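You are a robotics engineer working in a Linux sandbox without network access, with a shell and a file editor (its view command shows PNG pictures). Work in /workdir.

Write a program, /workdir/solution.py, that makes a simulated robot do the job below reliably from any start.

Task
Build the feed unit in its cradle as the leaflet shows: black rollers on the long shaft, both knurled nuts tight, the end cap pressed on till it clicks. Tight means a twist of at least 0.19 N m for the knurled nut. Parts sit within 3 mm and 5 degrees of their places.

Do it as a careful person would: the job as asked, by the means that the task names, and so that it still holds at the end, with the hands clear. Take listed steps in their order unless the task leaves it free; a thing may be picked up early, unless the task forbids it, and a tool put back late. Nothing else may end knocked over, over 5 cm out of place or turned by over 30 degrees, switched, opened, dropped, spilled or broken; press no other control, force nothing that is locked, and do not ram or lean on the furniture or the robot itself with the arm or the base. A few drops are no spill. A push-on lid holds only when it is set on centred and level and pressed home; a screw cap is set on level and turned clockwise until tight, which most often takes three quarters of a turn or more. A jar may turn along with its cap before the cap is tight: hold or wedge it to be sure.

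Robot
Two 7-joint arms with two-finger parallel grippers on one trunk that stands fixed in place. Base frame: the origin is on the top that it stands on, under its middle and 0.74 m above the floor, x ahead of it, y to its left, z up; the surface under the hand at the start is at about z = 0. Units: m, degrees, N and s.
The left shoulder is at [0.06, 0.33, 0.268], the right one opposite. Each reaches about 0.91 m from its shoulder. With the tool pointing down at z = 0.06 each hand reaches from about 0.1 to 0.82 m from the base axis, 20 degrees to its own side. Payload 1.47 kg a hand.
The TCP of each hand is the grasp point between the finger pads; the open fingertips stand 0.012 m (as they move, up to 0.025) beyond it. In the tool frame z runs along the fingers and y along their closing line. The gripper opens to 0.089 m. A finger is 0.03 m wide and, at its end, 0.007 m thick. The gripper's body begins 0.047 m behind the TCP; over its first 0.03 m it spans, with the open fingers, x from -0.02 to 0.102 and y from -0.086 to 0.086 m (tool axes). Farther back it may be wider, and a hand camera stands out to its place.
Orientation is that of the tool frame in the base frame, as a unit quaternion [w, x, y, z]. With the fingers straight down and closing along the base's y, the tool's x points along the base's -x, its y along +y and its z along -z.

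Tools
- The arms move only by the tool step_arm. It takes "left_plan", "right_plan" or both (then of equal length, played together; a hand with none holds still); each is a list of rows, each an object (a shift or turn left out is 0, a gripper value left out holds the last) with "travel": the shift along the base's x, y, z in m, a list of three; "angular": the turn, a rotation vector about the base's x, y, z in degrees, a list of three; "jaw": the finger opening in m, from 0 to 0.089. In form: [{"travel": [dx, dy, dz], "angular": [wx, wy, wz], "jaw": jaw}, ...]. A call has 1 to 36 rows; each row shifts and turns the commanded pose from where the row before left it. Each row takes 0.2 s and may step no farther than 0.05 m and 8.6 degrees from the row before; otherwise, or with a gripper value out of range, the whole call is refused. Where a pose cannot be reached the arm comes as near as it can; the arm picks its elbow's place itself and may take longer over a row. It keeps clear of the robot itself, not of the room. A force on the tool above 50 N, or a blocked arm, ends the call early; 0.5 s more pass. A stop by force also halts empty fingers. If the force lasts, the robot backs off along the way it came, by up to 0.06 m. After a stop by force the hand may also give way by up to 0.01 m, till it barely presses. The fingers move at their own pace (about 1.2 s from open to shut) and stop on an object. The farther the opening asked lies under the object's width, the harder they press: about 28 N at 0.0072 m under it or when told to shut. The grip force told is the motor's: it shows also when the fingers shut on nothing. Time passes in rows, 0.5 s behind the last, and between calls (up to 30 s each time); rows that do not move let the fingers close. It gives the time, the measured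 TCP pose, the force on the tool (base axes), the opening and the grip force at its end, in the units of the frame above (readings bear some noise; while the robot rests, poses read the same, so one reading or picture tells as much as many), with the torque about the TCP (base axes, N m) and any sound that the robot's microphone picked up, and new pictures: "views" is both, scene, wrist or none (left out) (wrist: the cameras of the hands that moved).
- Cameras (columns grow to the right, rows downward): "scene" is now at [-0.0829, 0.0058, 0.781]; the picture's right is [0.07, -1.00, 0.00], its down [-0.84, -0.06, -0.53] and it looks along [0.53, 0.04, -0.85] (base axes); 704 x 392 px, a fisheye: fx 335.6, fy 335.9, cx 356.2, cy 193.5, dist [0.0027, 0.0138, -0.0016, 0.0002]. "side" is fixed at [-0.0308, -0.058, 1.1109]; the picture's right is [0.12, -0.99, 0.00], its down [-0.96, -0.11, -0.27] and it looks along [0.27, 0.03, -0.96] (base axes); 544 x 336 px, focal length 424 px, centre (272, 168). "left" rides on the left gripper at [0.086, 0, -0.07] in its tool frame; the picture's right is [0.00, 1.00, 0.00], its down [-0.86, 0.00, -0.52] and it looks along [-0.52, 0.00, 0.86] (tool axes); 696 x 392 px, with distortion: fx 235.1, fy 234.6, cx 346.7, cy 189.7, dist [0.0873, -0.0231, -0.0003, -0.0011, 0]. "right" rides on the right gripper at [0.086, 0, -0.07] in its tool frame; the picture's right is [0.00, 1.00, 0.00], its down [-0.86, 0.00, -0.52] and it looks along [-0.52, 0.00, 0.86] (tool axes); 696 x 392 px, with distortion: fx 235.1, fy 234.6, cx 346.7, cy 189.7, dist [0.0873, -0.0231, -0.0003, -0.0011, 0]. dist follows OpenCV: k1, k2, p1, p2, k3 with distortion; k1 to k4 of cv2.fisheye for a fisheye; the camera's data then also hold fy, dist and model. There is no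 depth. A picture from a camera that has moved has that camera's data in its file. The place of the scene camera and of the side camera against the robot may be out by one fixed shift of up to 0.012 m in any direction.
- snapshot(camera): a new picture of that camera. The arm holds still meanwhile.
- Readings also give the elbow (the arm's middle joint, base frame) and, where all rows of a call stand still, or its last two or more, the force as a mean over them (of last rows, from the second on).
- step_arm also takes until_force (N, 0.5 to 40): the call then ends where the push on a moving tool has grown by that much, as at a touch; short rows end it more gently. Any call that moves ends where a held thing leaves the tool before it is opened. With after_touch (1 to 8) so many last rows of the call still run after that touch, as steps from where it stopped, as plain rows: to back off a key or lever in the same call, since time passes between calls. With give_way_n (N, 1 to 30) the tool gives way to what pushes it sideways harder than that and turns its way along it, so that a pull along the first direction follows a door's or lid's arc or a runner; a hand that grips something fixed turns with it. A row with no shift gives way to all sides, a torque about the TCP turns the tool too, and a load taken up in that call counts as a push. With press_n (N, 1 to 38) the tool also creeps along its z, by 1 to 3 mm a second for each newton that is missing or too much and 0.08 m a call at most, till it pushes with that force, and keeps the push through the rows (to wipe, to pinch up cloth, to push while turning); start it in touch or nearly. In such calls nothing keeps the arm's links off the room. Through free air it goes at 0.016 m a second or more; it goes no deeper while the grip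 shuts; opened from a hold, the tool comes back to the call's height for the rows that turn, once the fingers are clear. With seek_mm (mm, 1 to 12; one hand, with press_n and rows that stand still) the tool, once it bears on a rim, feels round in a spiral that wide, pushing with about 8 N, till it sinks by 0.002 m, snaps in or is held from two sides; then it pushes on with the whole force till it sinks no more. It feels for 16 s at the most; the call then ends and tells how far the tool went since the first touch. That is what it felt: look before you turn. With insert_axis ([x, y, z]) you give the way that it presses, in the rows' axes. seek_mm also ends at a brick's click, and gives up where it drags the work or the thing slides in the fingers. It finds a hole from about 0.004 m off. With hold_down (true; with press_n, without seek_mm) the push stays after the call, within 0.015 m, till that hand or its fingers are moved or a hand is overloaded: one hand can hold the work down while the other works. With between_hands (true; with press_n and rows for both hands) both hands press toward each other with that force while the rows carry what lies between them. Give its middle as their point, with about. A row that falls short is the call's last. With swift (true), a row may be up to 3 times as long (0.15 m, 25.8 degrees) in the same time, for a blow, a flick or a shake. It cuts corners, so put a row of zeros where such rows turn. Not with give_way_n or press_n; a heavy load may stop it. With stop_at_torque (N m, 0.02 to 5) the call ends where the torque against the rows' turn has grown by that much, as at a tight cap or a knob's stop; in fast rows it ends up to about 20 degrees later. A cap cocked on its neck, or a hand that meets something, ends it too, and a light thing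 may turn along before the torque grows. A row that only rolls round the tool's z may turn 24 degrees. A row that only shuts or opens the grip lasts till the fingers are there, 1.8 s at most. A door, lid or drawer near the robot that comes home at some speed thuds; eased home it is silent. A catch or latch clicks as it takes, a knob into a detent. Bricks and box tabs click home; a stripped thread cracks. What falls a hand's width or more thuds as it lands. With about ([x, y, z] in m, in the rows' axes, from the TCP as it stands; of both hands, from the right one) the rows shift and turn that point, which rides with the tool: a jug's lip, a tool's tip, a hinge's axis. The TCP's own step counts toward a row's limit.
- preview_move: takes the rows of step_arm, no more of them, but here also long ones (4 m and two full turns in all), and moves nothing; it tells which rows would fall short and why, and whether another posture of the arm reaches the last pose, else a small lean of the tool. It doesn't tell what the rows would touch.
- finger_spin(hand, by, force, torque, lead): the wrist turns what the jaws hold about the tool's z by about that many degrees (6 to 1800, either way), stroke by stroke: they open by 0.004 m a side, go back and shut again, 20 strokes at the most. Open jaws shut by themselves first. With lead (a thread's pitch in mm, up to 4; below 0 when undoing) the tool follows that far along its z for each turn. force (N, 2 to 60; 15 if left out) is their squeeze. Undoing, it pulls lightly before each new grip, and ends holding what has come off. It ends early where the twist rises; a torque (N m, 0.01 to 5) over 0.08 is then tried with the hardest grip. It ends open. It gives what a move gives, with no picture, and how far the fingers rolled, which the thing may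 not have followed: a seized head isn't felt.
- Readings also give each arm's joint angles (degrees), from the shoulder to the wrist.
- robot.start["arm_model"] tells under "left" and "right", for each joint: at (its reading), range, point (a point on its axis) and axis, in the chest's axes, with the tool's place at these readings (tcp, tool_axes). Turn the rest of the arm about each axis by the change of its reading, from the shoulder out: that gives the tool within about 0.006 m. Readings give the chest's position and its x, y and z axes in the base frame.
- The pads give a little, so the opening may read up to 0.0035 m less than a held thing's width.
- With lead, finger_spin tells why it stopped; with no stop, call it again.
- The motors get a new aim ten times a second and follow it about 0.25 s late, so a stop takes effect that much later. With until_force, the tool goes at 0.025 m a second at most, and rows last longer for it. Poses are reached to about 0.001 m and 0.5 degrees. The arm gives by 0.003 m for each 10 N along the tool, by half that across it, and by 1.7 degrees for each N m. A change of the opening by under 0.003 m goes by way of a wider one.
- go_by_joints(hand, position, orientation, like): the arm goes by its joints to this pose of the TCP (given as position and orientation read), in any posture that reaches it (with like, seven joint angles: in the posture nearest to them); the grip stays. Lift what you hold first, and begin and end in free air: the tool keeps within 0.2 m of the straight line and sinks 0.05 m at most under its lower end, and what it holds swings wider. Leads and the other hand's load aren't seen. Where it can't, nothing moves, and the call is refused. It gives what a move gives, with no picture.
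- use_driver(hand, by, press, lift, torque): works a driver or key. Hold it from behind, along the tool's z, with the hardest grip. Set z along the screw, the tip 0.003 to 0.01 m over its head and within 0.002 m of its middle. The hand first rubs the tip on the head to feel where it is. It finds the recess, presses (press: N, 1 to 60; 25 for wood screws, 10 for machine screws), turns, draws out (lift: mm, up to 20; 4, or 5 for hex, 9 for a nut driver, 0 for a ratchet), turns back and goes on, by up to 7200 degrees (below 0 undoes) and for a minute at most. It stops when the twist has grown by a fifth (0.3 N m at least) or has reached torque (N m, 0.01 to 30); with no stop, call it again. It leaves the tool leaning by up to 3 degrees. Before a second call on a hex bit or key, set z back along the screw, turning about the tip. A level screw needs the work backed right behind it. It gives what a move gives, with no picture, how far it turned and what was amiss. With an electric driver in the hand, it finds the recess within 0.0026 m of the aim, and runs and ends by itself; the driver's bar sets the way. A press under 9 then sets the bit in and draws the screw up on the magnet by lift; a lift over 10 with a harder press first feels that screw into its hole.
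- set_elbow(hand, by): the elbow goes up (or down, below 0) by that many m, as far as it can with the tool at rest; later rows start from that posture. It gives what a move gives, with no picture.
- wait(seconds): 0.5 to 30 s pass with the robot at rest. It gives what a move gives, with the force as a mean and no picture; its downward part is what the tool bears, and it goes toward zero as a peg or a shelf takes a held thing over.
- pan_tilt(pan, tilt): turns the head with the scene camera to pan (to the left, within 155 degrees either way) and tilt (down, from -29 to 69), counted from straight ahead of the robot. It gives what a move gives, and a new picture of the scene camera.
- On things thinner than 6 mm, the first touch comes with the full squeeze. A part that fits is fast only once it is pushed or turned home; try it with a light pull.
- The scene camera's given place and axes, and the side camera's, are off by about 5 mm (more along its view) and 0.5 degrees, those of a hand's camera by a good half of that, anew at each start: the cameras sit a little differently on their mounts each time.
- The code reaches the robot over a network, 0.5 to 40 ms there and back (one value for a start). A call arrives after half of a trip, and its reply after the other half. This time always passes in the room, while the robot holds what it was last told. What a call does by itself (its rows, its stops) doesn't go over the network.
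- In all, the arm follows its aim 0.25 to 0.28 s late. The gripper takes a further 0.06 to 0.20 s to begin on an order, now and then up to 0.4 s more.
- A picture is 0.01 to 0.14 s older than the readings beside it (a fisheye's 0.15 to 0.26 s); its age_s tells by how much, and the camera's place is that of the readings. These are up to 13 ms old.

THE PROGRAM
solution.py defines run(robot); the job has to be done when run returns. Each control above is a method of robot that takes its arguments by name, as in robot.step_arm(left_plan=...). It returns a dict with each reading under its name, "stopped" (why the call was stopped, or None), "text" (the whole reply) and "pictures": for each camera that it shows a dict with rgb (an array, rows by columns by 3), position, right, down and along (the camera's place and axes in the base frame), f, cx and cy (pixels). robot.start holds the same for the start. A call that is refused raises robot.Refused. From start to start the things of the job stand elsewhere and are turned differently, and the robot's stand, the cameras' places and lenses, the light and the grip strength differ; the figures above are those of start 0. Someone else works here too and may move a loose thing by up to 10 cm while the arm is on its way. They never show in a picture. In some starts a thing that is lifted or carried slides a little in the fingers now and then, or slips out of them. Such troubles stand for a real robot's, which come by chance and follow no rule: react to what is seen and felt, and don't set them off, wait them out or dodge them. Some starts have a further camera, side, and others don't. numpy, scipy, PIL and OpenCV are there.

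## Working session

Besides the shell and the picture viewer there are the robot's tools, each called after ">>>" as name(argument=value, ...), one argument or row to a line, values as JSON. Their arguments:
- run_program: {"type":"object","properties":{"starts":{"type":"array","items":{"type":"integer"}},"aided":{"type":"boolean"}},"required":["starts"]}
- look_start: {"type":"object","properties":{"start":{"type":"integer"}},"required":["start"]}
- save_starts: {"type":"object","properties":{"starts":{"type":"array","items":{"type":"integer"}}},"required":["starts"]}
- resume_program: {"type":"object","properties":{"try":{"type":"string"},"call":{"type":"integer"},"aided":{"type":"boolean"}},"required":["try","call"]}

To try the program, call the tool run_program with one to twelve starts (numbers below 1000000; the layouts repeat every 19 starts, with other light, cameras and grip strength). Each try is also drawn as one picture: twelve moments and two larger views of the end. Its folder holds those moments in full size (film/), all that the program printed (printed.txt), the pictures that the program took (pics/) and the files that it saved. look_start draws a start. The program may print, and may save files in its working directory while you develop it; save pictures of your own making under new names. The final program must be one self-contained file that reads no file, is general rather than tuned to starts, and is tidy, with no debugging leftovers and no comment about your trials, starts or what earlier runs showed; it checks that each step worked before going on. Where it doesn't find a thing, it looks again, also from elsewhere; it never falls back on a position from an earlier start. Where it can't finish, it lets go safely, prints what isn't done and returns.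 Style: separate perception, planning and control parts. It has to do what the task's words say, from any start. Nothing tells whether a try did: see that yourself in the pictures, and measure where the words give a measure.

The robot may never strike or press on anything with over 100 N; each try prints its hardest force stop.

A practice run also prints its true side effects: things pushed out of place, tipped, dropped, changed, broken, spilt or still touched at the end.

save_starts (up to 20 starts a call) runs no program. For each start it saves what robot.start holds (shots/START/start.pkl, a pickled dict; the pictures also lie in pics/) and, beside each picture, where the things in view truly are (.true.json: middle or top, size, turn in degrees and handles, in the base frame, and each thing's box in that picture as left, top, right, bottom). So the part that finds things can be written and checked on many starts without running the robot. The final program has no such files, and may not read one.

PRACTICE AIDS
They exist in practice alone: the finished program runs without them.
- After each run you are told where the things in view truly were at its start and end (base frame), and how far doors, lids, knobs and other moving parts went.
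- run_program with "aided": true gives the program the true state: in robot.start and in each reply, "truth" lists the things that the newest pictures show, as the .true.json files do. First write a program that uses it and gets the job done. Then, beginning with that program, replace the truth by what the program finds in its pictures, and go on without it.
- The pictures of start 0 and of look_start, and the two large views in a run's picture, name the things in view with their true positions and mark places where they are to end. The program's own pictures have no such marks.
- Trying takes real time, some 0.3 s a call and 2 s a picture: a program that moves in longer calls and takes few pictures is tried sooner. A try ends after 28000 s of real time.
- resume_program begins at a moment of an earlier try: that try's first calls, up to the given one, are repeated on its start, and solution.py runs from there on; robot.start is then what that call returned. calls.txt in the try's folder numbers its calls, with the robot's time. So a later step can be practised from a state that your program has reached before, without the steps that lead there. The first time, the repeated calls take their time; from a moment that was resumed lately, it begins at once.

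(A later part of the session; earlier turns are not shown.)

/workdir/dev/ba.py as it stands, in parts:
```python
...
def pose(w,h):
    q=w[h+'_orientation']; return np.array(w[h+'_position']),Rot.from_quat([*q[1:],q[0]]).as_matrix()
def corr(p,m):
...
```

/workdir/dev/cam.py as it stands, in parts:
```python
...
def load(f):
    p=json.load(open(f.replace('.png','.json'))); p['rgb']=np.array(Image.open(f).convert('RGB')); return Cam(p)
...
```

View /tmp/a.png

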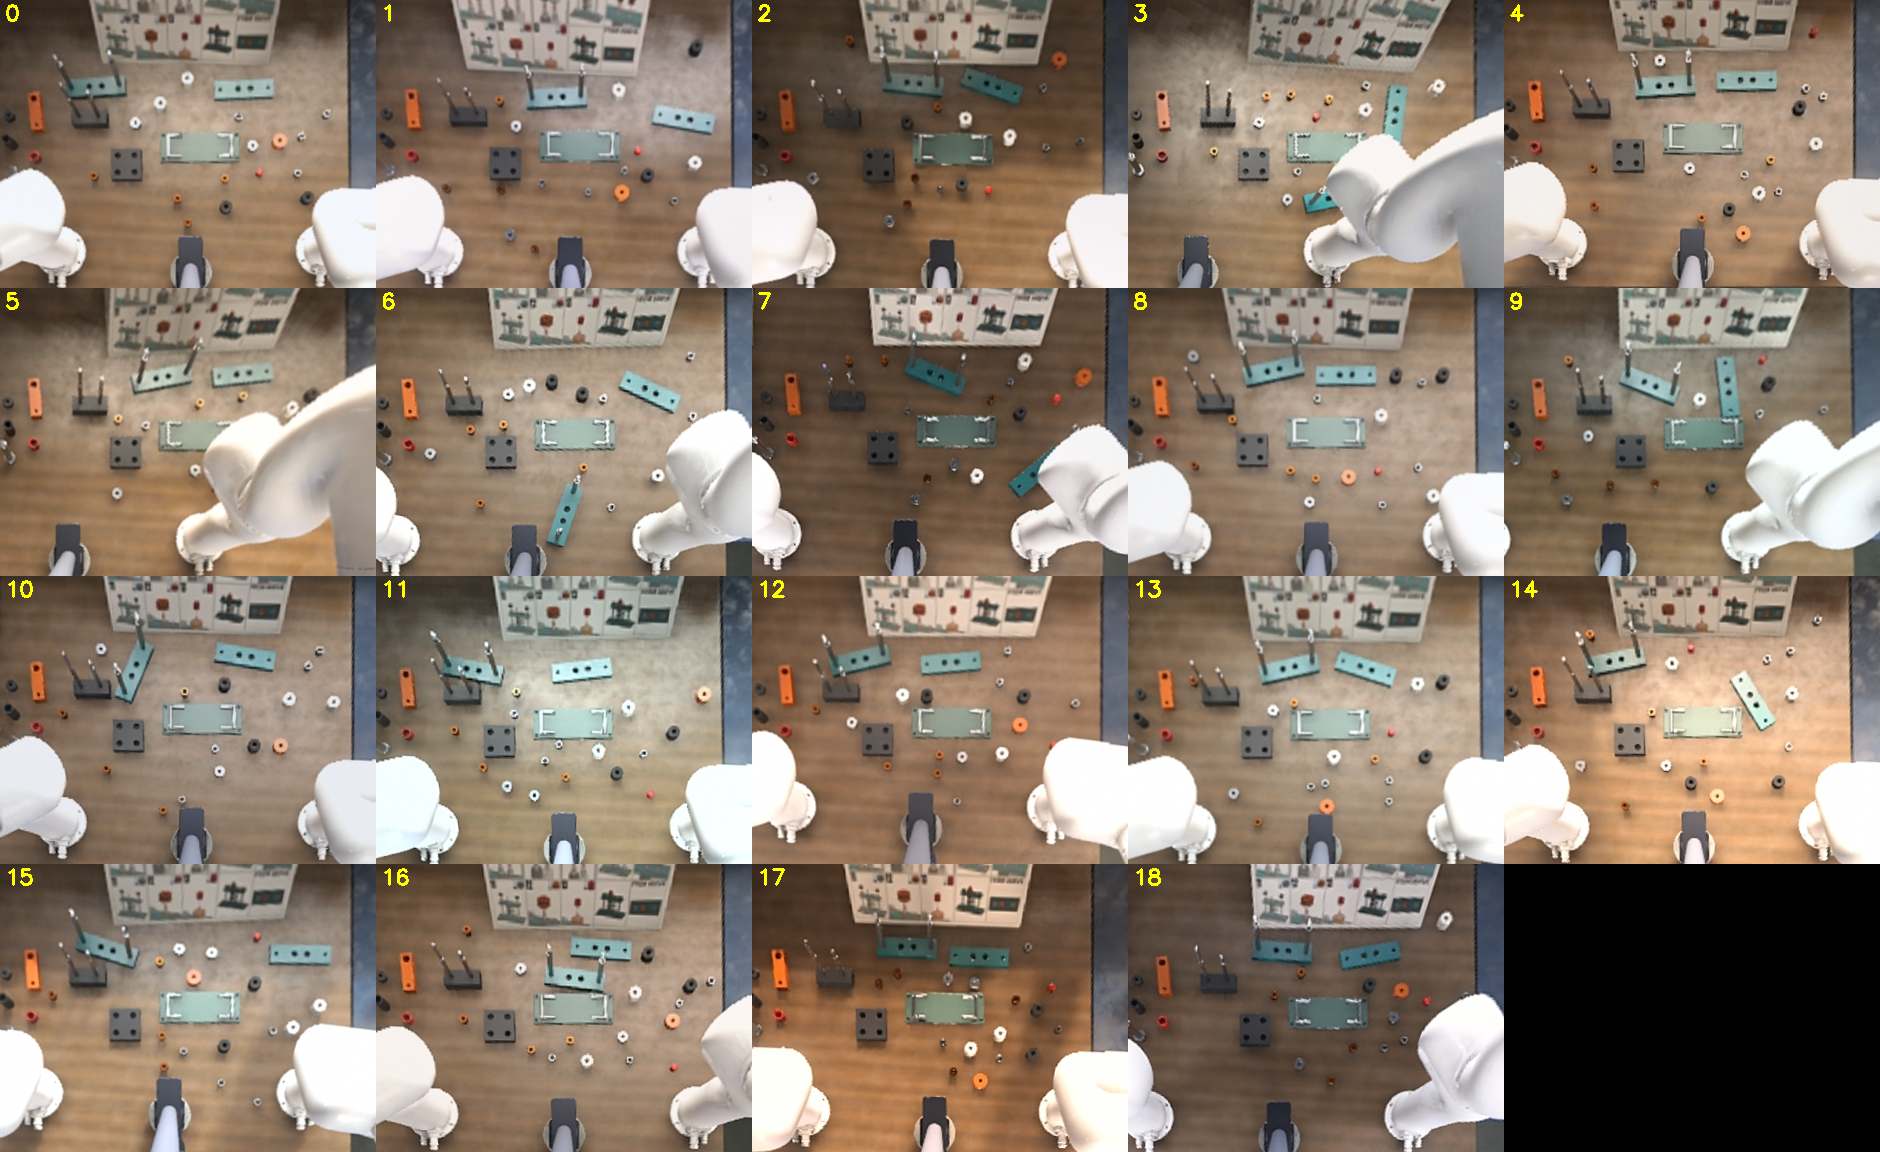

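```bash
cd /workdir
mkdir -p dev/src; cat > dev/src/a_head.py <<'E'
"""Builds the feed unit in its cradle, step by step as its leaflet shows.

The file has four parts: the dimensions of the kit and the robot, perception (fitting the parts' outlines to the
hand cameras' pictures), planning (grasps, free spots and paths) and control (moves, fits and the order of the steps).
Lengths are in metres and angles in degrees, in the robot's base frame unless said otherwise.
"""
import itertools
from collections import namedtuple

import cv2
import numpy as np
from scipy.optimize import least_squares
from scipy.spatial.transform import Rotation

MM = 0.001
UP = np.array([0.0, 0.0, 1.0])


# ======================================================================================================================
# Dimensions
# ======================================================================================================================

class Round:
    """A turned part: a stack of cylinders, each given as (radius, from height, to height) in mm, and its bore."""

    def __init__(self, name, steps, bore):
        self.name = name
        self.steps = np.array(steps) * MM
        self.bore = bore * MM
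        self.radius = self.steps[:, 0].max()
        self.height = self.steps[-1, 2]


class Slab:
    """A flat part. Holes are (along, across, radius) and posts are (along, radius, top), in mm from its middle."""

    def __init__(self, name, length, width, height, holes=(), posts=()):
        self.name = name
        self.length, self.width, self.height = length * MM, width * MM, height * MM
        self.holes = np.reshape(holes, (-1, 3)) * MM
        self.posts = np.reshape(posts, (-1, 3)) * MM
        self.radius = np.hypot(self.length, self.width) / 2


BUSH = Round("flanged bush", [(6.7, 0, 10), (10, 10, 18)], 4.3)
SPACER = Round("spacer sleeve", [(8.5, 0, 12)], 5.4)
BLACK_ROLLER = Round("black roller", [(15, 0, 20)], 5.3)
WHITE_ROLLER = Round("white roller", [(15, 0, 20)], 5.3)
NUT = Round("knurled nut", [(8, 0, 5), (13, 5, 14)], 4.0)
PULLEY = Round("belt pulley", [(18, 0, 3), (14.5, 3, 11), (18, 11, 14)], 4.2)
CAP = Round("end cap", [(8.1, 0, 14)], 0)
LONG_SHAFT = Round("long shaft", [(4, 0, 17), (5, 17, 83), (4, 83, 126.5)], 0)
SHORT_SHAFT = Round("short shaft", [(4, 0, 17), (5, 17, 83), (4, 83, 102)], 0)
FRAME = Slab("lower frame", 150, 44, 11, [(-15.5, 0, 7), (15.5, 0, 7)], [(-60, 6, 108), (60, 6, 108)])
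PLATE = Slab("top plate", 150, 44, 10, [(-15.5, 0, 7), (15.5, 0, 7), (-60, 0, 4.3), (60, 0, 4.3)])
CRADLE = Slab("cradle", 200, 76, 8, [(a, b, 4) for a in (-94, 94) for b in (-30, 30)])
HOLDER = Slab("shaft holder", 88, 36, 22)
BLOCK = Slab("bush block", 76, 76, 12, [(a, b, 7) for a in (-22, 22) for b in (-22, 22)])
SMALL_PARTS = {BUSH: 4, SPACER: 4, BLACK_ROLLER: 2, WHITE_ROLLER: 2, NUT: 2, PULLEY: 1, CAP: 1}


def turn_z(angle):
    return Rotation.from_euler("z", angle, degrees=True).as_matrix()


def turn_y(angle):
    return Rotation.from_euler("y", angle, degrees=True).as_matrix()


def heading(vector):
    return np.degrees(np.arctan2(vector[1], vector[0]))


def wrap(angle, period=360):
    return (angle + period / 2) % period - period / 2


def unit(vectors):
    return vectors / (np.linalg.norm(vectors, axis=-1, keepdims=True) + 1e-12)


def apart(a, b):
    """The distance between two points as seen from above."""
    return np.hypot(a[0] - b[0], a[1] - b[1])


def at_height(point, z):
    return np.array([point[0], point[1], z])


E
cat > dev/src/b_see.py <<'E'
# ======================================================================================================================
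# Perception
# ======================================================================================================================

class Thing:
    """A part and its pose: the middle of its underside and its axes."""

    def __init__(self, kind, place, axes=np.eye(3), score=0.0):
        self.kind, self.place, self.axes, self.score = kind, np.array(place, float), axes, score

    @property
    def yaw(self):
        return heading(self.axes[:, 0])

    def point(self, along=0.0, across=0.0, up=0.0):
        return self.place + self.axes @ [along, across, up]

    def moved(self, dx=0.0, dy=0.0, dyaw=0.0):
        return Thing(self.kind, self.place + [dx, dy, 0], turn_z(dyaw) @ self.axes if dyaw else self.axes, self.score)


class View:
    """A hand camera's picture. mount corrects the camera's stated pose: a shift and a turn in its own axes."""

    def __init__(self, picture, mount=np.zeros(6)):
        self.rgb = picture["rgb"]
        u, _, vt = np.linalg.svd(np.array([picture["right"], picture["down"], picture["along"]], float).T)
        self.stated = np.array(picture["position"], float), u @ vt
        self.focal = np.array([picture["f"], picture.get("fy", picture["f"])])
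        self.centre = np.array([picture["cx"], picture["cy"]])
        self.distortion = np.array(picture.get("dist", np.zeros(5)), float)
        self.eye = self.axes = None
        self.remount(mount)

    def remount(self, mount):
        eye, axes = self.stated
        self.eye, self.axes = eye + axes @ mount[:3], axes @ Rotation.from_rotvec(mount[3:]).as_matrix()

    def project(self, points):
        local = (np.asarray(points) - self.eye) @ self.axes
        depth = np.maximum(local[..., 2], 1e-3)
        x, y = local[..., 0] / depth, local[..., 1] / depth
        k1, k2, p1, p2, k3 = self.distortion
        r2 = np.minimum(x * x + y * y, 3.0)
        gain = 1 + r2 * (k1 + r2 * (k2 + r2 * k3))
        bent = np.stack([x * gain + 2 * p1 * x * y + p2 * (r2 + 2 * x * x),
                         y * gain + 2 * p2 * x * y + p1 * (r2 + 2 * y * y)], -1)
        return bent * self.focal + self.centre

    def shows(self, points, past_fingers=True):
        """Which points lie in the picture and, if asked, clear of the open fingers."""
        pixels = self.project(points)
        inside = np.all((pixels > 3) & (pixels < np.array(self.rgb.shape[1::-1]) - 4), axis=-1)
        x, y = np.moveaxis((pixels - self.centre) / self.focal, -1, 0)
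        fingers = (y > 0.12) & (abs(x) > 0.34) & (abs(x) < 0.50 + 0.9 * y) | (y > 0.75)
        return inside & ~fingers if past_fingers else inside

    def sample(self, pixels):
        grid = pixels.reshape(-1, pixels.shape[-2], 2).astype(np.float32)
        values = cv2.remap(self.rgb.astype(np.float32), grid, None, cv2.INTER_CUBIC, borderMode=cv2.BORDER_REPLICATE)
        return values.reshape(pixels.shape[:-1] + (3,))

    def colours(self, points):
        return self.sample(self.project(points))

    def normals(self, points, tangents):
        along = unit(self.project(points + 1e-4 * tangents) - self.project(points))
        return np.stack([along[..., 1], -along[..., 0]], -1)

    def nearest_edges(self, points, tangents, reach):
        """For each outline point, the strongest edge within reach pixels across it: pixel, normal and strength."""
        pixels, normals = self.project(points), self.normals(points, tangents)
        offsets = np.arange(-reach - 1.0, reach + 1.01, 0.25)
        profile = self.sample(pixels[:, None] + offsets[:, None] * normals[:, None])
        step = np.linalg.norm(profile[:, 6:] - profile[:, :-6], axis=-1)
        before, here, after, offsets = step[:, :-2], step[:, 1:-1], step[:, 2:], offsets[4:-4]
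        peaks = here * ((here >= before) & (here > after))
        best = np.arange(len(points)), np.argmax(peaks * np.exp(-0.5 * (offsets / reach) ** 2), axis=1)
        bend = np.maximum(2 * here[best] - before[best] - after[best], 1e-6)
        found = offsets[best[1]] + np.clip(0.125 * (after[best] - before[best]) / bend, -0.125, 0.125)
        return pixels + found[:, None] * normals, normals, peaks[best]

    def edge_support(self, points, tangents):
        """From 0 to 1 for each outline point: how clearly an edge runs through it in the outline's direction."""
        pixels, normals = self.project(points), self.normals(points, tangents)
        along = normals[..., ::-1] * [1, -1]
        across_step, along_step = (np.linalg.norm(self.sample(pixels + d) - self.sample(pixels - d), axis=-1)
                                   for d in (normals, along))
        return np.maximum(across_step - along_step, 0) / (across_step + 12)


def circle(radius, z=0.0, count=40, x=0.0, y=0.0):
    """Points and tangents of a level circle."""
    angles = np.linspace(0, 2 * np.pi, count, endpoint=False)
    cos, sin, zero = np.cos(angles), np.sin(angles), np.zeros(count)
    return np.stack([x + radius * cos, y + radius * sin, zero + z], 1), np.stack([-sin, cos, zero], 1)


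def line(start, end, spacing):
    """Points and tangents of a straight edge."""
    start, end = np.array(start, float), np.array(end, float)
    count = max(1, int(np.linalg.norm(end - start) / spacing))
    return start + np.outer((np.arange(count) + 0.5) / count, end - start), np.tile(unit(end - start), (count, 1))


def joined(pieces):
    return tuple(np.concatenate(column) for column in zip(*pieces))


def flanks(radius, low, high, eye, spacing, x=0.0):
    """The two side edges of an upright cylinder as seen from eye."""
    side = radius * unit(np.array([-eye[1], eye[0] - x, 0.0]))
    return [line(sign * side + [x, 0, low], sign * side + [x, 0, high], spacing) for sign in (1, -1)]


def round_outline(kind, eye):
    """The edges of a turned part that show from eye, in the part's own frame."""
    chamfer = 0.2 * MM
    from_above = eye[2] > kind.height / 2
    face_radius, face_z = (kind.steps[-1, 0], kind.height - chamfer) if from_above else (kind.steps[0, 0], chamfer)
    face = [circle(face_radius - chamfer, face_z)] + ([circle(kind.bore, face_z, 24)] if kind.bore else [])
    sides = []
    for radius, low, high in kind.steps:
        sides += flanks(radius, low, high, eye, 2 * MM)
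        sides.append(circle(radius - chamfer, low + chamfer if from_above else high - chamfer, 32))
    points, tangents = joined(sides)
    heights = np.concatenate([np.linspace(low, high, 8) for _, low, high in kind.steps])
    rays = points - eye
    crossing = eye[:2] + rays[:, None, :2] * ((heights - eye[2]) / rays[:, 2:])[..., None]
    on_silhouette = np.all(np.linalg.norm(crossing, axis=-1) > np.repeat(kind.steps[:, 0], 8) - 0.7 * MM, axis=1)
    return joined(face + [(points[on_silhouette], tangents[on_silhouette])])


def slab_outline(kind, eye):
    """The edges of a flat part that show from eye, in the part's own frame."""
    corners = np.array([[1, 1, 0], [-1, 1, 0], [-1, -1, 0], [1, -1, 0]]) * [kind.length / 2, kind.width / 2, 0]
    pieces = [circle(radius, kind.height, 24, x, y) for x, y, radius in kind.holes]
    for start, end in zip(corners, np.roll(corners, -1, axis=0)):
        pieces.append(line(start + kind.height * UP, end + kind.height * UP, 4 * MM))
        middle = (start + end) / 2
        if (eye - middle) @ unit(middle) > 0.3 * eye[2]:
            pieces.append(line(start, end, 8 * MM))
    return joined(pieces)


def outline(thing, view):
    """A thing's visible edges in its own frame."""
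    eye = (view.eye - thing.place) @ thing.axes
    return (round_outline if isinstance(thing.kind, Round) else slab_outline)(thing.kind, eye)


def in_base(thing, edges):
    return thing.place + edges[0] @ thing.axes.T, edges[1] @ thing.axes.T


def match_edges(thing, view, reach, past_fingers=True):
    """Pairs a thing's outline with edges in the picture. Gives a function from a pose to the misfits in pixels."""
    edges = outline(thing, view)
    points, tangents = in_base(thing, edges)
    found, normals, strength = view.nearest_edges(points, tangents, reach)
    weights = strength / (strength + 20) * view.shows(points, past_fingers)
    return lambda posed: weights * np.sum((view.project(in_base(posed, edges)[0]) - found) * normals, axis=1)


def fit_pose(views, pose_of, freedoms, reaches=(3, 2, 1.5), past_fingers=True):
    """Adjusts the values that pose_of turns into a Thing (in mm or degrees) until its outline lies on edges."""
    values = np.zeros(freedoms)
    for reach in reaches:
        misfits = [match_edges(pose_of(values), view, reach, past_fingers) for view in views]
        values = least_squares(lambda v: np.concatenate([misfit(pose_of(v)) for misfit in misfits] + [0.01 * v]),
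                               values, loss="cauchy", f_scale=0.15 * reach, max_nfev=12).x
    thing = pose_of(values)
    thing.score = np.mean([agreement(thing, view, past_fingers) for view in views])
    return thing


def agreement(thing, view, past_fingers=True):
    """From 0 to 1: how much of a thing's outline the picture bears out."""
    points, tangents = in_base(thing, outline(thing, view))
    shown = view.shows(points, past_fingers)
    found, _, strength = view.nearest_edges(points, tangents, 1.5)
    close = np.exp(-0.5 * np.sum((found - view.project(points)) ** 2, axis=1)) * (strength > 0)
    return float(np.sum(close * view.edge_support(points, tangents) * shown) / max(shown.sum(), 0.7 * len(points)))


def fit_on_table(thing, views, reaches=(3, 2, 1.5)):
    """Refines where a thing stands, keeping its height."""
    if isinstance(thing.kind, Round):
        return fit_pose(views, lambda v: thing.moved(*v * MM), 2, reaches)
    return fit_pose(views, lambda v: thing.moved(v[0] * MM, v[1] * MM, v[2]), 3, reaches)


E
cat > dev/build.sh <<'E'
cd /workdir/dev; cat src/*.py > sol.py
E
cat > dev/data.py <<'E'
import pickle,glob,json,numpy as np
from PIL import Image
np.set_printoptions(precision=2,suppress=True,linewidth=170)
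def survey(s): return pickle.load(open(glob.glob(f'/workdir/runs/00[789]_start{s+19}/log.pkl')[0],'rb'))[1:]
def log(n): return pickle.load(open(glob.glob(f'/workdir/runs/{n:03d}_start*/log.pkl')[0],'rb'))
def truth(s):
    th={}
    for f in glob.glob(f'/workdir/shots/{s}/pics/*.true.json'):
        for t in json.load(open(f))['things']: th[(t['name'],tuple(t['centre']))]=t
    return list(th.values())
def cradle_xy(s):
    t=[t for t in truth(s) if t['name']=='long drive shaft'][0]['centre']; return np.array([t[0]-0.07,t[1]-0.299,0])
E
sh dev/build.sh; cd dev; cat > dims.py <<'E'
from sol import *
from data import *
import copy
m=np.load('m0.npy')
L3,L4,L5=log(3),log(4),log(5)
V=[View(l[2],m) for l in L3+[l for l in L4 if 'pre' in l[0]]+L5[:4]]
def fitdims(make,x0,place,yaw,views,label):
    x=np.r_[0,0,0,x0].astype(float)
    for reach in (4,3,2,1.5,1.5):
        def pts(x,v,n=None):
            e=make(x[3:],x0); t=Thing(None,np.array(place)+[x[0]*MM,x[1]*MM,0],turn_z(yaw+x[2])); return in_base(t,e)
        ob=[]
        for v in views:
            P,T=pts(x,v); f,n,s=v.nearest_edges(P,T,reach); ob.append((v,f,n,s/(s+20)*v.shows(P)))
        o=least_squares(lambda x:np.concatenate([w*((v.project(pts(x,v)[0])-f)*n).sum(1) for v,f,n,w in ob]+[0.01*x[2:3]]),x,loss='cauchy',f_scale=0.15*reach); x=o.x
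    print(label,len(views),np.array(place[:2])*1000+x[:2],round(yaw+x[2],2),x[3:],np.median(abs(o.fun[o.fun!=0])).round(2))
def near(p,d): return [v for v in V if v.shows(np.array(p)) and np.linalg.norm(v.eye-p)<d]
def rect(x,x0):
    c=np.array([[1,1,0],[-1,1,0],[-1,-1,0],[1,-1,0]])*[x0[0]/2*MM,x0[1]/2*MM,0]
    P,T=joined([line(a,b,4*MM) for a,b in zip(c,np.roll(c,-1,0))]); return P*[x[0]/x0[0],x[1]/x0[1],0]+UP*x[2]*MM,T
four=lambda x,_:joined([circle(x[2]*MM,x[3]*MM,24,a*x[0]*MM,b*x[1]*MM) for a in(1,-1) for b in (1,-1)])
two=lambda x,_:joined([circle(x[1]*MM,x[2]*MM,24,a*x[0]*MM) for a in(1,-1)])
one=lambda x,_:circle(x[0]*MM,x[1]*MM)
p=[.322,-.025,0]; fitdims(rect,[200,76,8],p,90,near(p,.3),'cradle'); fitdims(four,[94,30,4,9],p,90,near(p,.3),'screws')
p=[.392,.25,0]; fitdims(rect,[88,36,22],p,90,near(p,.33),'holder')
p=[.283,.16,0]; fitdims(rect,[76,76,12],p,90,near(p,.36),'block'); fitdims(four,[22,22,7,12],p,90,near(p,.36),'bholes')
p=[.474,.236,0]; fitdims(rect,[150,44,11],p,93,near(p,.33),'frame'); fitdims(two,[15.5,7,11],p,93,near(p,.33),'fholes')
p=[.466,-.138,0]; fitdims(rect,[150,44,10],p,92,near(p,.3),'plate'); fitdims(two,[15.5,7,10],p,92,near(p,.3),'pholes'); fitdims(two,[60,4.3,10],p,92,near(p,.3),'pholes')
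for k,p in ((BUSH,[.238,-.087,0]),(SPACER,[.252,-.271,0]),(BLACK_ROLLER,[.167,-.089,0]),(WHITE_ROLLER,[.426,.073,0]),(NUT,[.324,-.159,0]),(PULLEY,[.333,-.225,0]),(CAP,[.254,-.176,0])):
    fitdims(one,[k.radius/MM,k.height/MM],p,0,near(p,.2),k.name)
    if k.bore: fitdims(one,[k.bore/MM,k.height/MM],p,0,near(p,.2),'   bore')
E
python3 dims.py
```

```text
cradle 18 [322.18 -25.19] 89.94 [199.13  75.52   6.83] 0.17
screws 18 [322.25 -25.03] 89.91 [91.97 29.07  4.42  8.67] 0.19
holder 7 [392.18 250.06] 89.91 [87.91 36.26 21.82] 0.1
block 8 [285.04 159.9 ] 90.0 [76.   71.41 14.63] 0.14
bholes 8 [283.83 160.3 ] 88.24 [22.94 23.67  6.69 10.65] 0.09
frame 7 [473.94 236.22] 93.39 [150.22  44.36  11.15] 0.09
fholes 7 [473.96 236.15] 93.34 [15.54  6.95 11.17] 0.14
plate 7 [ 466.15 -137.61] 91.84 [149.8   43.97   9.64] 0.12
pholes 7 [ 466.1  -137.77] 91.81 [15.45  7.1   9.81] 0.15
pholes 7 [ 466.03 -137.81] 91.91 [59.92  4.28  9.91] 0.23
flanged bush 7 [238.44 -86.68] -0.31 [10.   17.07] 0.22
   bore 7 [238.48 -86.86] 0.04 [ 4.07 17.25] 0.21
spacer sleeve 9 [ 252.5  -270.69] 3.63 [31.34 11.98] 0.07
   bore 9 [ 252.98 -269.79] 0.09 [ 9.14 12.14] 0.21
black roller 4 [167.82 -89.37] 0.34 [38.77 18.37] 0.06
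   bore 4 [167.32 -88.87] 0.02 [ 5.09 19.34] 0.13
white roller 2 [426.18  72.85] 3.39 [100.96  18.28] 0.03
   bore 2 [425.63  72.9 ] -0.02 [ 5.1  19.15] 0.15
knurled nut 10 [ 321.59 -157.54] 0.74 [24.39 13.75] 0.12
   bore 10 [ 321.4 -157.4] -4.11 [49.44 13.17] 0.1
belt pulley 10 [ 333.31 -225.52] -5.15 [17.9  13.79] 0.16
   bore 10 [ 333.31 -225.49] 0.01 [ 4.18 13.45] 0.2
end cap 9 [ 254.87 -174.39] -12.15 [20.1  12.64] 0.1
```

```bash
cd /workdir/dev; python3 - <<'E'
s=open('src/a_head.py').read()
s=s.replace('from scipy.optimize import least_squares\n','')
s=s.replace('CRADLE = Slab("cradle", 200, 76, 8, [(a, b, 4) for a in (-94, 94) for b in (-30, 30)])','CRADLE = Slab("cradle", 199.5, 75.5, 8, [(a, b, 4.4) for a in (-92, 92) for b in (-29, 29)])')
s=s.replace('BLOCK = Slab("bush block", 76, 76, 12, [(a, b, 7) for a in (-22, 22) for b in (-22, 22)])','BLOCK = Slab("bush block", 76, 76, 12, [(a, b, 7) for a in (-22.5, 22.5) for b in (-22.5, 22.5)])')
s=s.replace('(10, 10, 18)], 4.3)','(10, 10, 18)], 4.2)').replace('(15, 0, 20)], 5.3)','(15, 0, 20)], 5.2)')
open('src/a_head.py','w').write(s)
s=open('src/b_see.py').read()
s=s.replace('self.rgb = picture["rgb"]','self.rgb = picture["rgb"].astype(np.float32)').replace('cv2.remap(self.rgb.astype(np.float32), grid','cv2.remap(self.rgb, grid')
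s=s.replace('''def fit_pose(views''','''def robust_step(misfit, values, tolerance):
    """One linearised step towards the values with the least misfit, giving little weight to outliers."""
    errors = misfit(values)
    slopes = np.stack([(misfit(values + nudge) - errors) / 0.02 for nudge in 0.02 * np.eye(len(values))], 1)
    step = np.zeros(len(values))
    for scale in tolerance * np.array([8, 4, 2, 1, 1, 1]):
        weighted = slopes.T / (1 + ((errors + slopes @ step) / scale) ** 2)
        step = -np.linalg.solve(weighted @ slopes + 0.01 * np.eye(len(values)), weighted @ errors)
    return values + step


def fit_pose(views''')
s=s.replace('''        values = least_squares(lambda v: np.concatenate([misfit(pose_of(v)) for misfit in misfits] + [0.01 * v]),
                               values, loss="cauchy", f_scale=0.15 * reach, max_nfev=12).x
''','''        values = robust_step(lambda v: np.concatenate([misfit(pose_of(v)) for misfit in misfits]), values, 0.15 * reach)
''')
s+='''class Map:
    """A view redrawn as seen from straight above, on the level plane at height z."""

    def __init__(self, view, z, cell, middle=None, half=None):
        span = 1.3 * (view.eye[2] - z)
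        middle, half = (view.eye, span) if middle is None else (middle, half)
        ticks = np.arange(-half, half, cell)
        self.points = np.stack(np.meshgrid(middle[0] + ticks, middle[1] + ticks, z), -1)[:, :, 0]
        self.valid = view.shows(self.points) & (np.linalg.norm(self.points[..., :2] - view.eye[:2], axis=-1) < span)
        self.rgb, self.view, self.z, self.cell = view.colours(self.points), view, z, cell
        dx, dy = (cv2.Sobel(self.rgb, cv2.CV_32F, *order) / 4 for order in ((1, 0), (0, 1)))
        energy = np.sum(dx * dx + dy * dy, axis=-1) + 12 ** 2
        self.edge_cos = (np.sum(dx * dx - dy * dy, axis=-1) / energy * self.valid).astype(np.float32)
        self.edge_sin = (np.sum(2 * dx * dy, axis=-1) / energy * self.valid).astype(np.float32)

    def ring_response(self, radius, z):
        """How well the edges round each cell form a circle that has this radius at height z."""
        size = radius / self.cell * (self.view.eye[2] - self.z) / (self.view.eye[2] - z)
        x, y = np.meshgrid(*[np.arange(-int(size) - 3, int(size) + 4)] * 2)
        ring = np.exp(-0.5 * ((np.hypot(x, y) - size) / 0.6) ** 2)
        ring, angle = ring / ring.sum(), 2 * np.arctan2(y, x)
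        return (cv2.filter2D(self.edge_cos, -1, ring * np.cos(angle))
                + cv2.filter2D(self.edge_sin, -1, ring * np.sin(angle)))

    def peaks(self, response, least, z, window=9):
        """The points at height z that lie on the lines of sight through the response's peaks."""
        top = (response == cv2.dilate(response, np.ones((window, window)))) & (response > least) & self.valid
        eye = self.view.eye
        return eye + (self.points[top] - eye) * (eye[2] - z) / (eye[2] - self.z)


def ring_colour(view, thing, radius, z):
    return np.median(view.colours(in_base(thing, circle(radius, z, 24))[0]), axis=0)


def face_colours(thing, view):
    """The colours of an upright turned part's top face, of its bore and of the bench round it."""
    kind = thing.kind
    return (ring_colour(view, thing, (kind.radius + kind.bore) / 2, kind.height),
            ring_colour(view, thing, kind.bore / 2.5, kind.height), ring_colour(view, thing, kind.radius + 0.015, 0))


'''
open('src/b_see.py','w').write(s)
E
sh build.sh; cat > feat.py <<'E'
from sol import *
from data import *
import time
K={'flanged bush':BUSH,'spacer sleeve':SPACER,'rubber roller':BLACK_ROLLER,'nylon roller':WHITE_ROLLER,'knurled nut':NUT,'belt pulley':PULLEY,'end cap':CAP}
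rows=[];t0=time.time()
for s in range(19):
    for vi,l in enumerate(survey(s)):
        v=View(l[2]); M=Map(v,0.016,0.0011)
        for k in SMALL_PARTS:
            r=M.ring_response(k.radius-0.0002,k.height)
            if k.bore: r=0.6*r+0.4*M.ring_response(k.bore,k.height)
            for p in M.peaks(r,0.35,k.height):
                t=fit_on_table(Thing(k,at_height(p,0)),[v],(2,1.5))
                c=v.project(t.point(up=k.height*.7)); n=int(0.03/np.linalg.norm(v.eye-p)*235)*2
                crop=cv2.resize(cv2.getRectSubPix(l[2]['rgb'],(n,n),tuple(map(float,c))),(48,48),interpolation=cv2.INTER_CUBIC)
                rows.append(dict(s=s,v=vi,k=k.name,p=t.place,score=t.score,cols=np.array(face_colours(t,v)),crop=crop,d=np.linalg.norm(v.eye-p)))
print(time.time()-t0,len(rows))
pickle.dump(rows,open('/tmp/rows.pkl','wb'))
E
python3 feat.py
```

```text
199.0626459121704 29117
```

```bash
cd /workdir/dev; cat > feat2.py <<'E'
from sol import *
from data import *
rows=pickle.load(open('/tmp/rows.pkl','rb'))
K={'flanged bush':BUSH,'spacer sleeve':SPACER,'rubber roller':BLACK_ROLLER,'nylon roller':WHITE_ROLLER,'knurled nut':NUT,'belt pulley':PULLEY,'end cap':CAP}
T={s:[(K[t['name']].name,t['centre']) for t in truth(s) if t['name'] in K] for s in range(19)}
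ims=[]
for k in SMALL_PARTS:
    R=[r for r in rows if r['k']==k.name]
    for r in R:
        r['pos']=any(n==k.name and apart(c,r['p'])<0.007 for n,c in T[r['s']])
    best={}
    for r in R:
        if r['pos']:
            key=(r['s'],r['v'],min(range(len(T[r['s']])),key=lambda i:apart(T[r['s']][i][1],r['p'])))
            if key not in best or r['score']>best[key]['score']: best[key]=r
    P=sorted(best.values(),key=lambda r:r['score']); N=sorted([r for r in R if not r['pos']],key=lambda r:-r['score'])
    q=[0,2,10,50,90,98,100]
    print(k.name,len(P),'score',np.percentile([r['score'] for r in P],q),'neg',np.array([N[i]['score'] for i in (0,5,20,50,100,200,400)]))
    G=[r for r in P if r['score']>.45] if k not in (CAP,PULLEY,NUT) else [r for r in R if r['score']>.62]
    C=np.array([r['cols'] for r in G]); f=C[:,0]
    for nm,x in (('face/bench',f.mean(1)/C[:,2].mean(1)),('bore/face',C[:,1].mean(1)/f.mean(1)),('g/r',f[:,1]/f[:,0]),('b/r',f[:,2]/f[:,0]),('(g-b)/r',(f[:,1]-f[:,2])/f[:,0])): print('     ',nm,np.percentile(x,q))
    pad=lambda L:np.hstack(([r['crop'] for r in L]+[np.zeros((48,48,3),np.uint8)]*36)[:36])
    ims+=[pad(P[:12]+P[12::max(1,len(P)//24)]),pad(N[::1 if k not in (CAP,PULLEY,NUT) else 5])]
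Image.fromarray(np.vstack(ims)).save('/tmp/a.png')
E
python3 feat2.py
```

```text
flanged bush 395 score [0.27 0.37 0.42 0.53 0.63 0.67 0.7 ] neg [0.61 0.58 0.54 0.51 0.49 0.43 0.38]
      face/bench [0.39 0.45 0.56 0.83 1.08 1.26 1.38]
      bore/face [0.02 0.06 0.11 0.26 0.51 0.72 1.19]
      g/r [0.52 0.54 0.56 0.6  0.67 0.91 1.  ]
      b/r [0.19 0.23 0.26 0.32 0.43 0.65 0.95]
      (g-b)/r [0.05 0.21 0.24 0.28 0.3  0.32 0.37]
spacer sleeve 366 score [0.23 0.36 0.4  0.58 0.71 0.75 0.8 ] neg [0.75 0.7  0.65 0.56 0.51 0.46 0.42]
      face/bench [0.92 1.04 1.19 1.44 1.72 1.93 2.17]
      bore/face [0.05 0.11 0.17 0.29 0.47 0.57 0.66]
      g/r [0.89 0.91 0.94 0.97 1.   1.01 1.03]
      b/r [0.8  0.84 0.89 0.94 1.   1.04 1.05]
      (g-b)/r [-0.07 -0.04 -0.01  0.03  0.05  0.07  0.09]
black roller 203 score [0.43 0.46 0.51 0.61 0.69 0.74 0.76] neg [0.8  0.77 0.74 0.72 0.68 0.6  0.37]
      face/bench [0.58 0.61 0.67 0.77 0.85 0.89 0.92]
      bore/face [0.04 0.07 0.13 0.28 0.54 0.6  0.65]
      g/r [0.89 0.9  0.91 0.95 0.99 1.01 1.03]
      b/r [0.79 0.82 0.84 0.91 1.04 1.07 1.09]
      (g-b)/r [-0.09 -0.08 -0.05  0.04  0.08  0.09  0.1 ]
white roller 205 score [0.42 0.5  0.6  0.68 0.74 0.77 0.8 ] neg [0.77 0.74 0.71 0.67 0.62 0.52 0.37]
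      face/bench [1.03 1.19 1.5  1.85 2.42 2.97 3.17]
      bore/face [0.13 0.25 0.37 0.59 0.75 0.88 0.98]
      g/r [0.95 0.97 0.98 1.   1.02 1.04 1.05]
      b/r [0.89 0.94 0.98 1.   1.02 1.05 1.06]
      (g-b)/r [-0.03 -0.01 -0.01  0.    0.02  0.04  0.07]
knurled nut 14 score [0.55 0.57 0.61 0.67 0.73 0.74 0.74] neg [0.78 0.74 0.69 0.65 0.6  0.49 0.39]
      face/bench [1.25 1.3  1.37 1.54 1.88 2.08 2.23]
      bore/face [0.01 0.06 0.16 0.29 0.43 0.5  0.59]
      g/r [0.96 0.97 0.98 1.   1.03 1.04 1.04]
      b/r [0.92 0.94 0.96 1.   1.06 1.08 1.12]
      (g-b)/r [-0.08 -0.07 -0.03  0.    0.02  0.04  0.04]
belt pulley 19 score [0.27 0.39 0.62 0.67 0.74 0.75 0.75] neg [0.76 0.72 0.69 0.66 0.52 0.43 0.37]
      face/bench [1.16 1.18 1.23 1.31 1.44 1.49 1.5 ]
      bore/face [0.1  0.12 0.2  0.35 0.49 0.52 0.61]
      g/r [0.46 0.48 0.56 0.72 0.89 0.96 0.99]
      b/r [0.16 0.18 0.27 0.48 0.67 0.75 0.81]
      (g-b)/r [0.13 0.16 0.19 0.24 0.3  0.31 0.31]Traceback (most recent call last):
  File "/workdir/dev/feat2.py", line 18, in <module>
    print(k.name,len(P),'score',np.percentile([r['score'] for r in P],q),'neg',np.array([N[i]['score'] for i in (0,5,20,50,100,200,400)]))
                                ~~~~~~~~~~~~~^^^^^^^^^^^^^^^^^^^^^^^^^^^
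    return _quantile_unchecked(
        a, q, axis, out, overwrite_input, method, keepdims, weights)
    return _ureduce(a,
                    func=_quantile_ureduce_func,
    ...<5 lines>...
                    overwrite_input=overwrite_input,
                    method=method)
    r = func(a, **kwargs)
    result = _quantile(arr,
                       quantiles=q,
    ...<2 lines>...
                       out=out,
                       weights=wgt)
    slices_having_nans = np.isnan(arr[-1, ...])
                                  ~~~^^^^^^^^^
IndexError: index -1 is out of bounds for axis 0 with size 0
```

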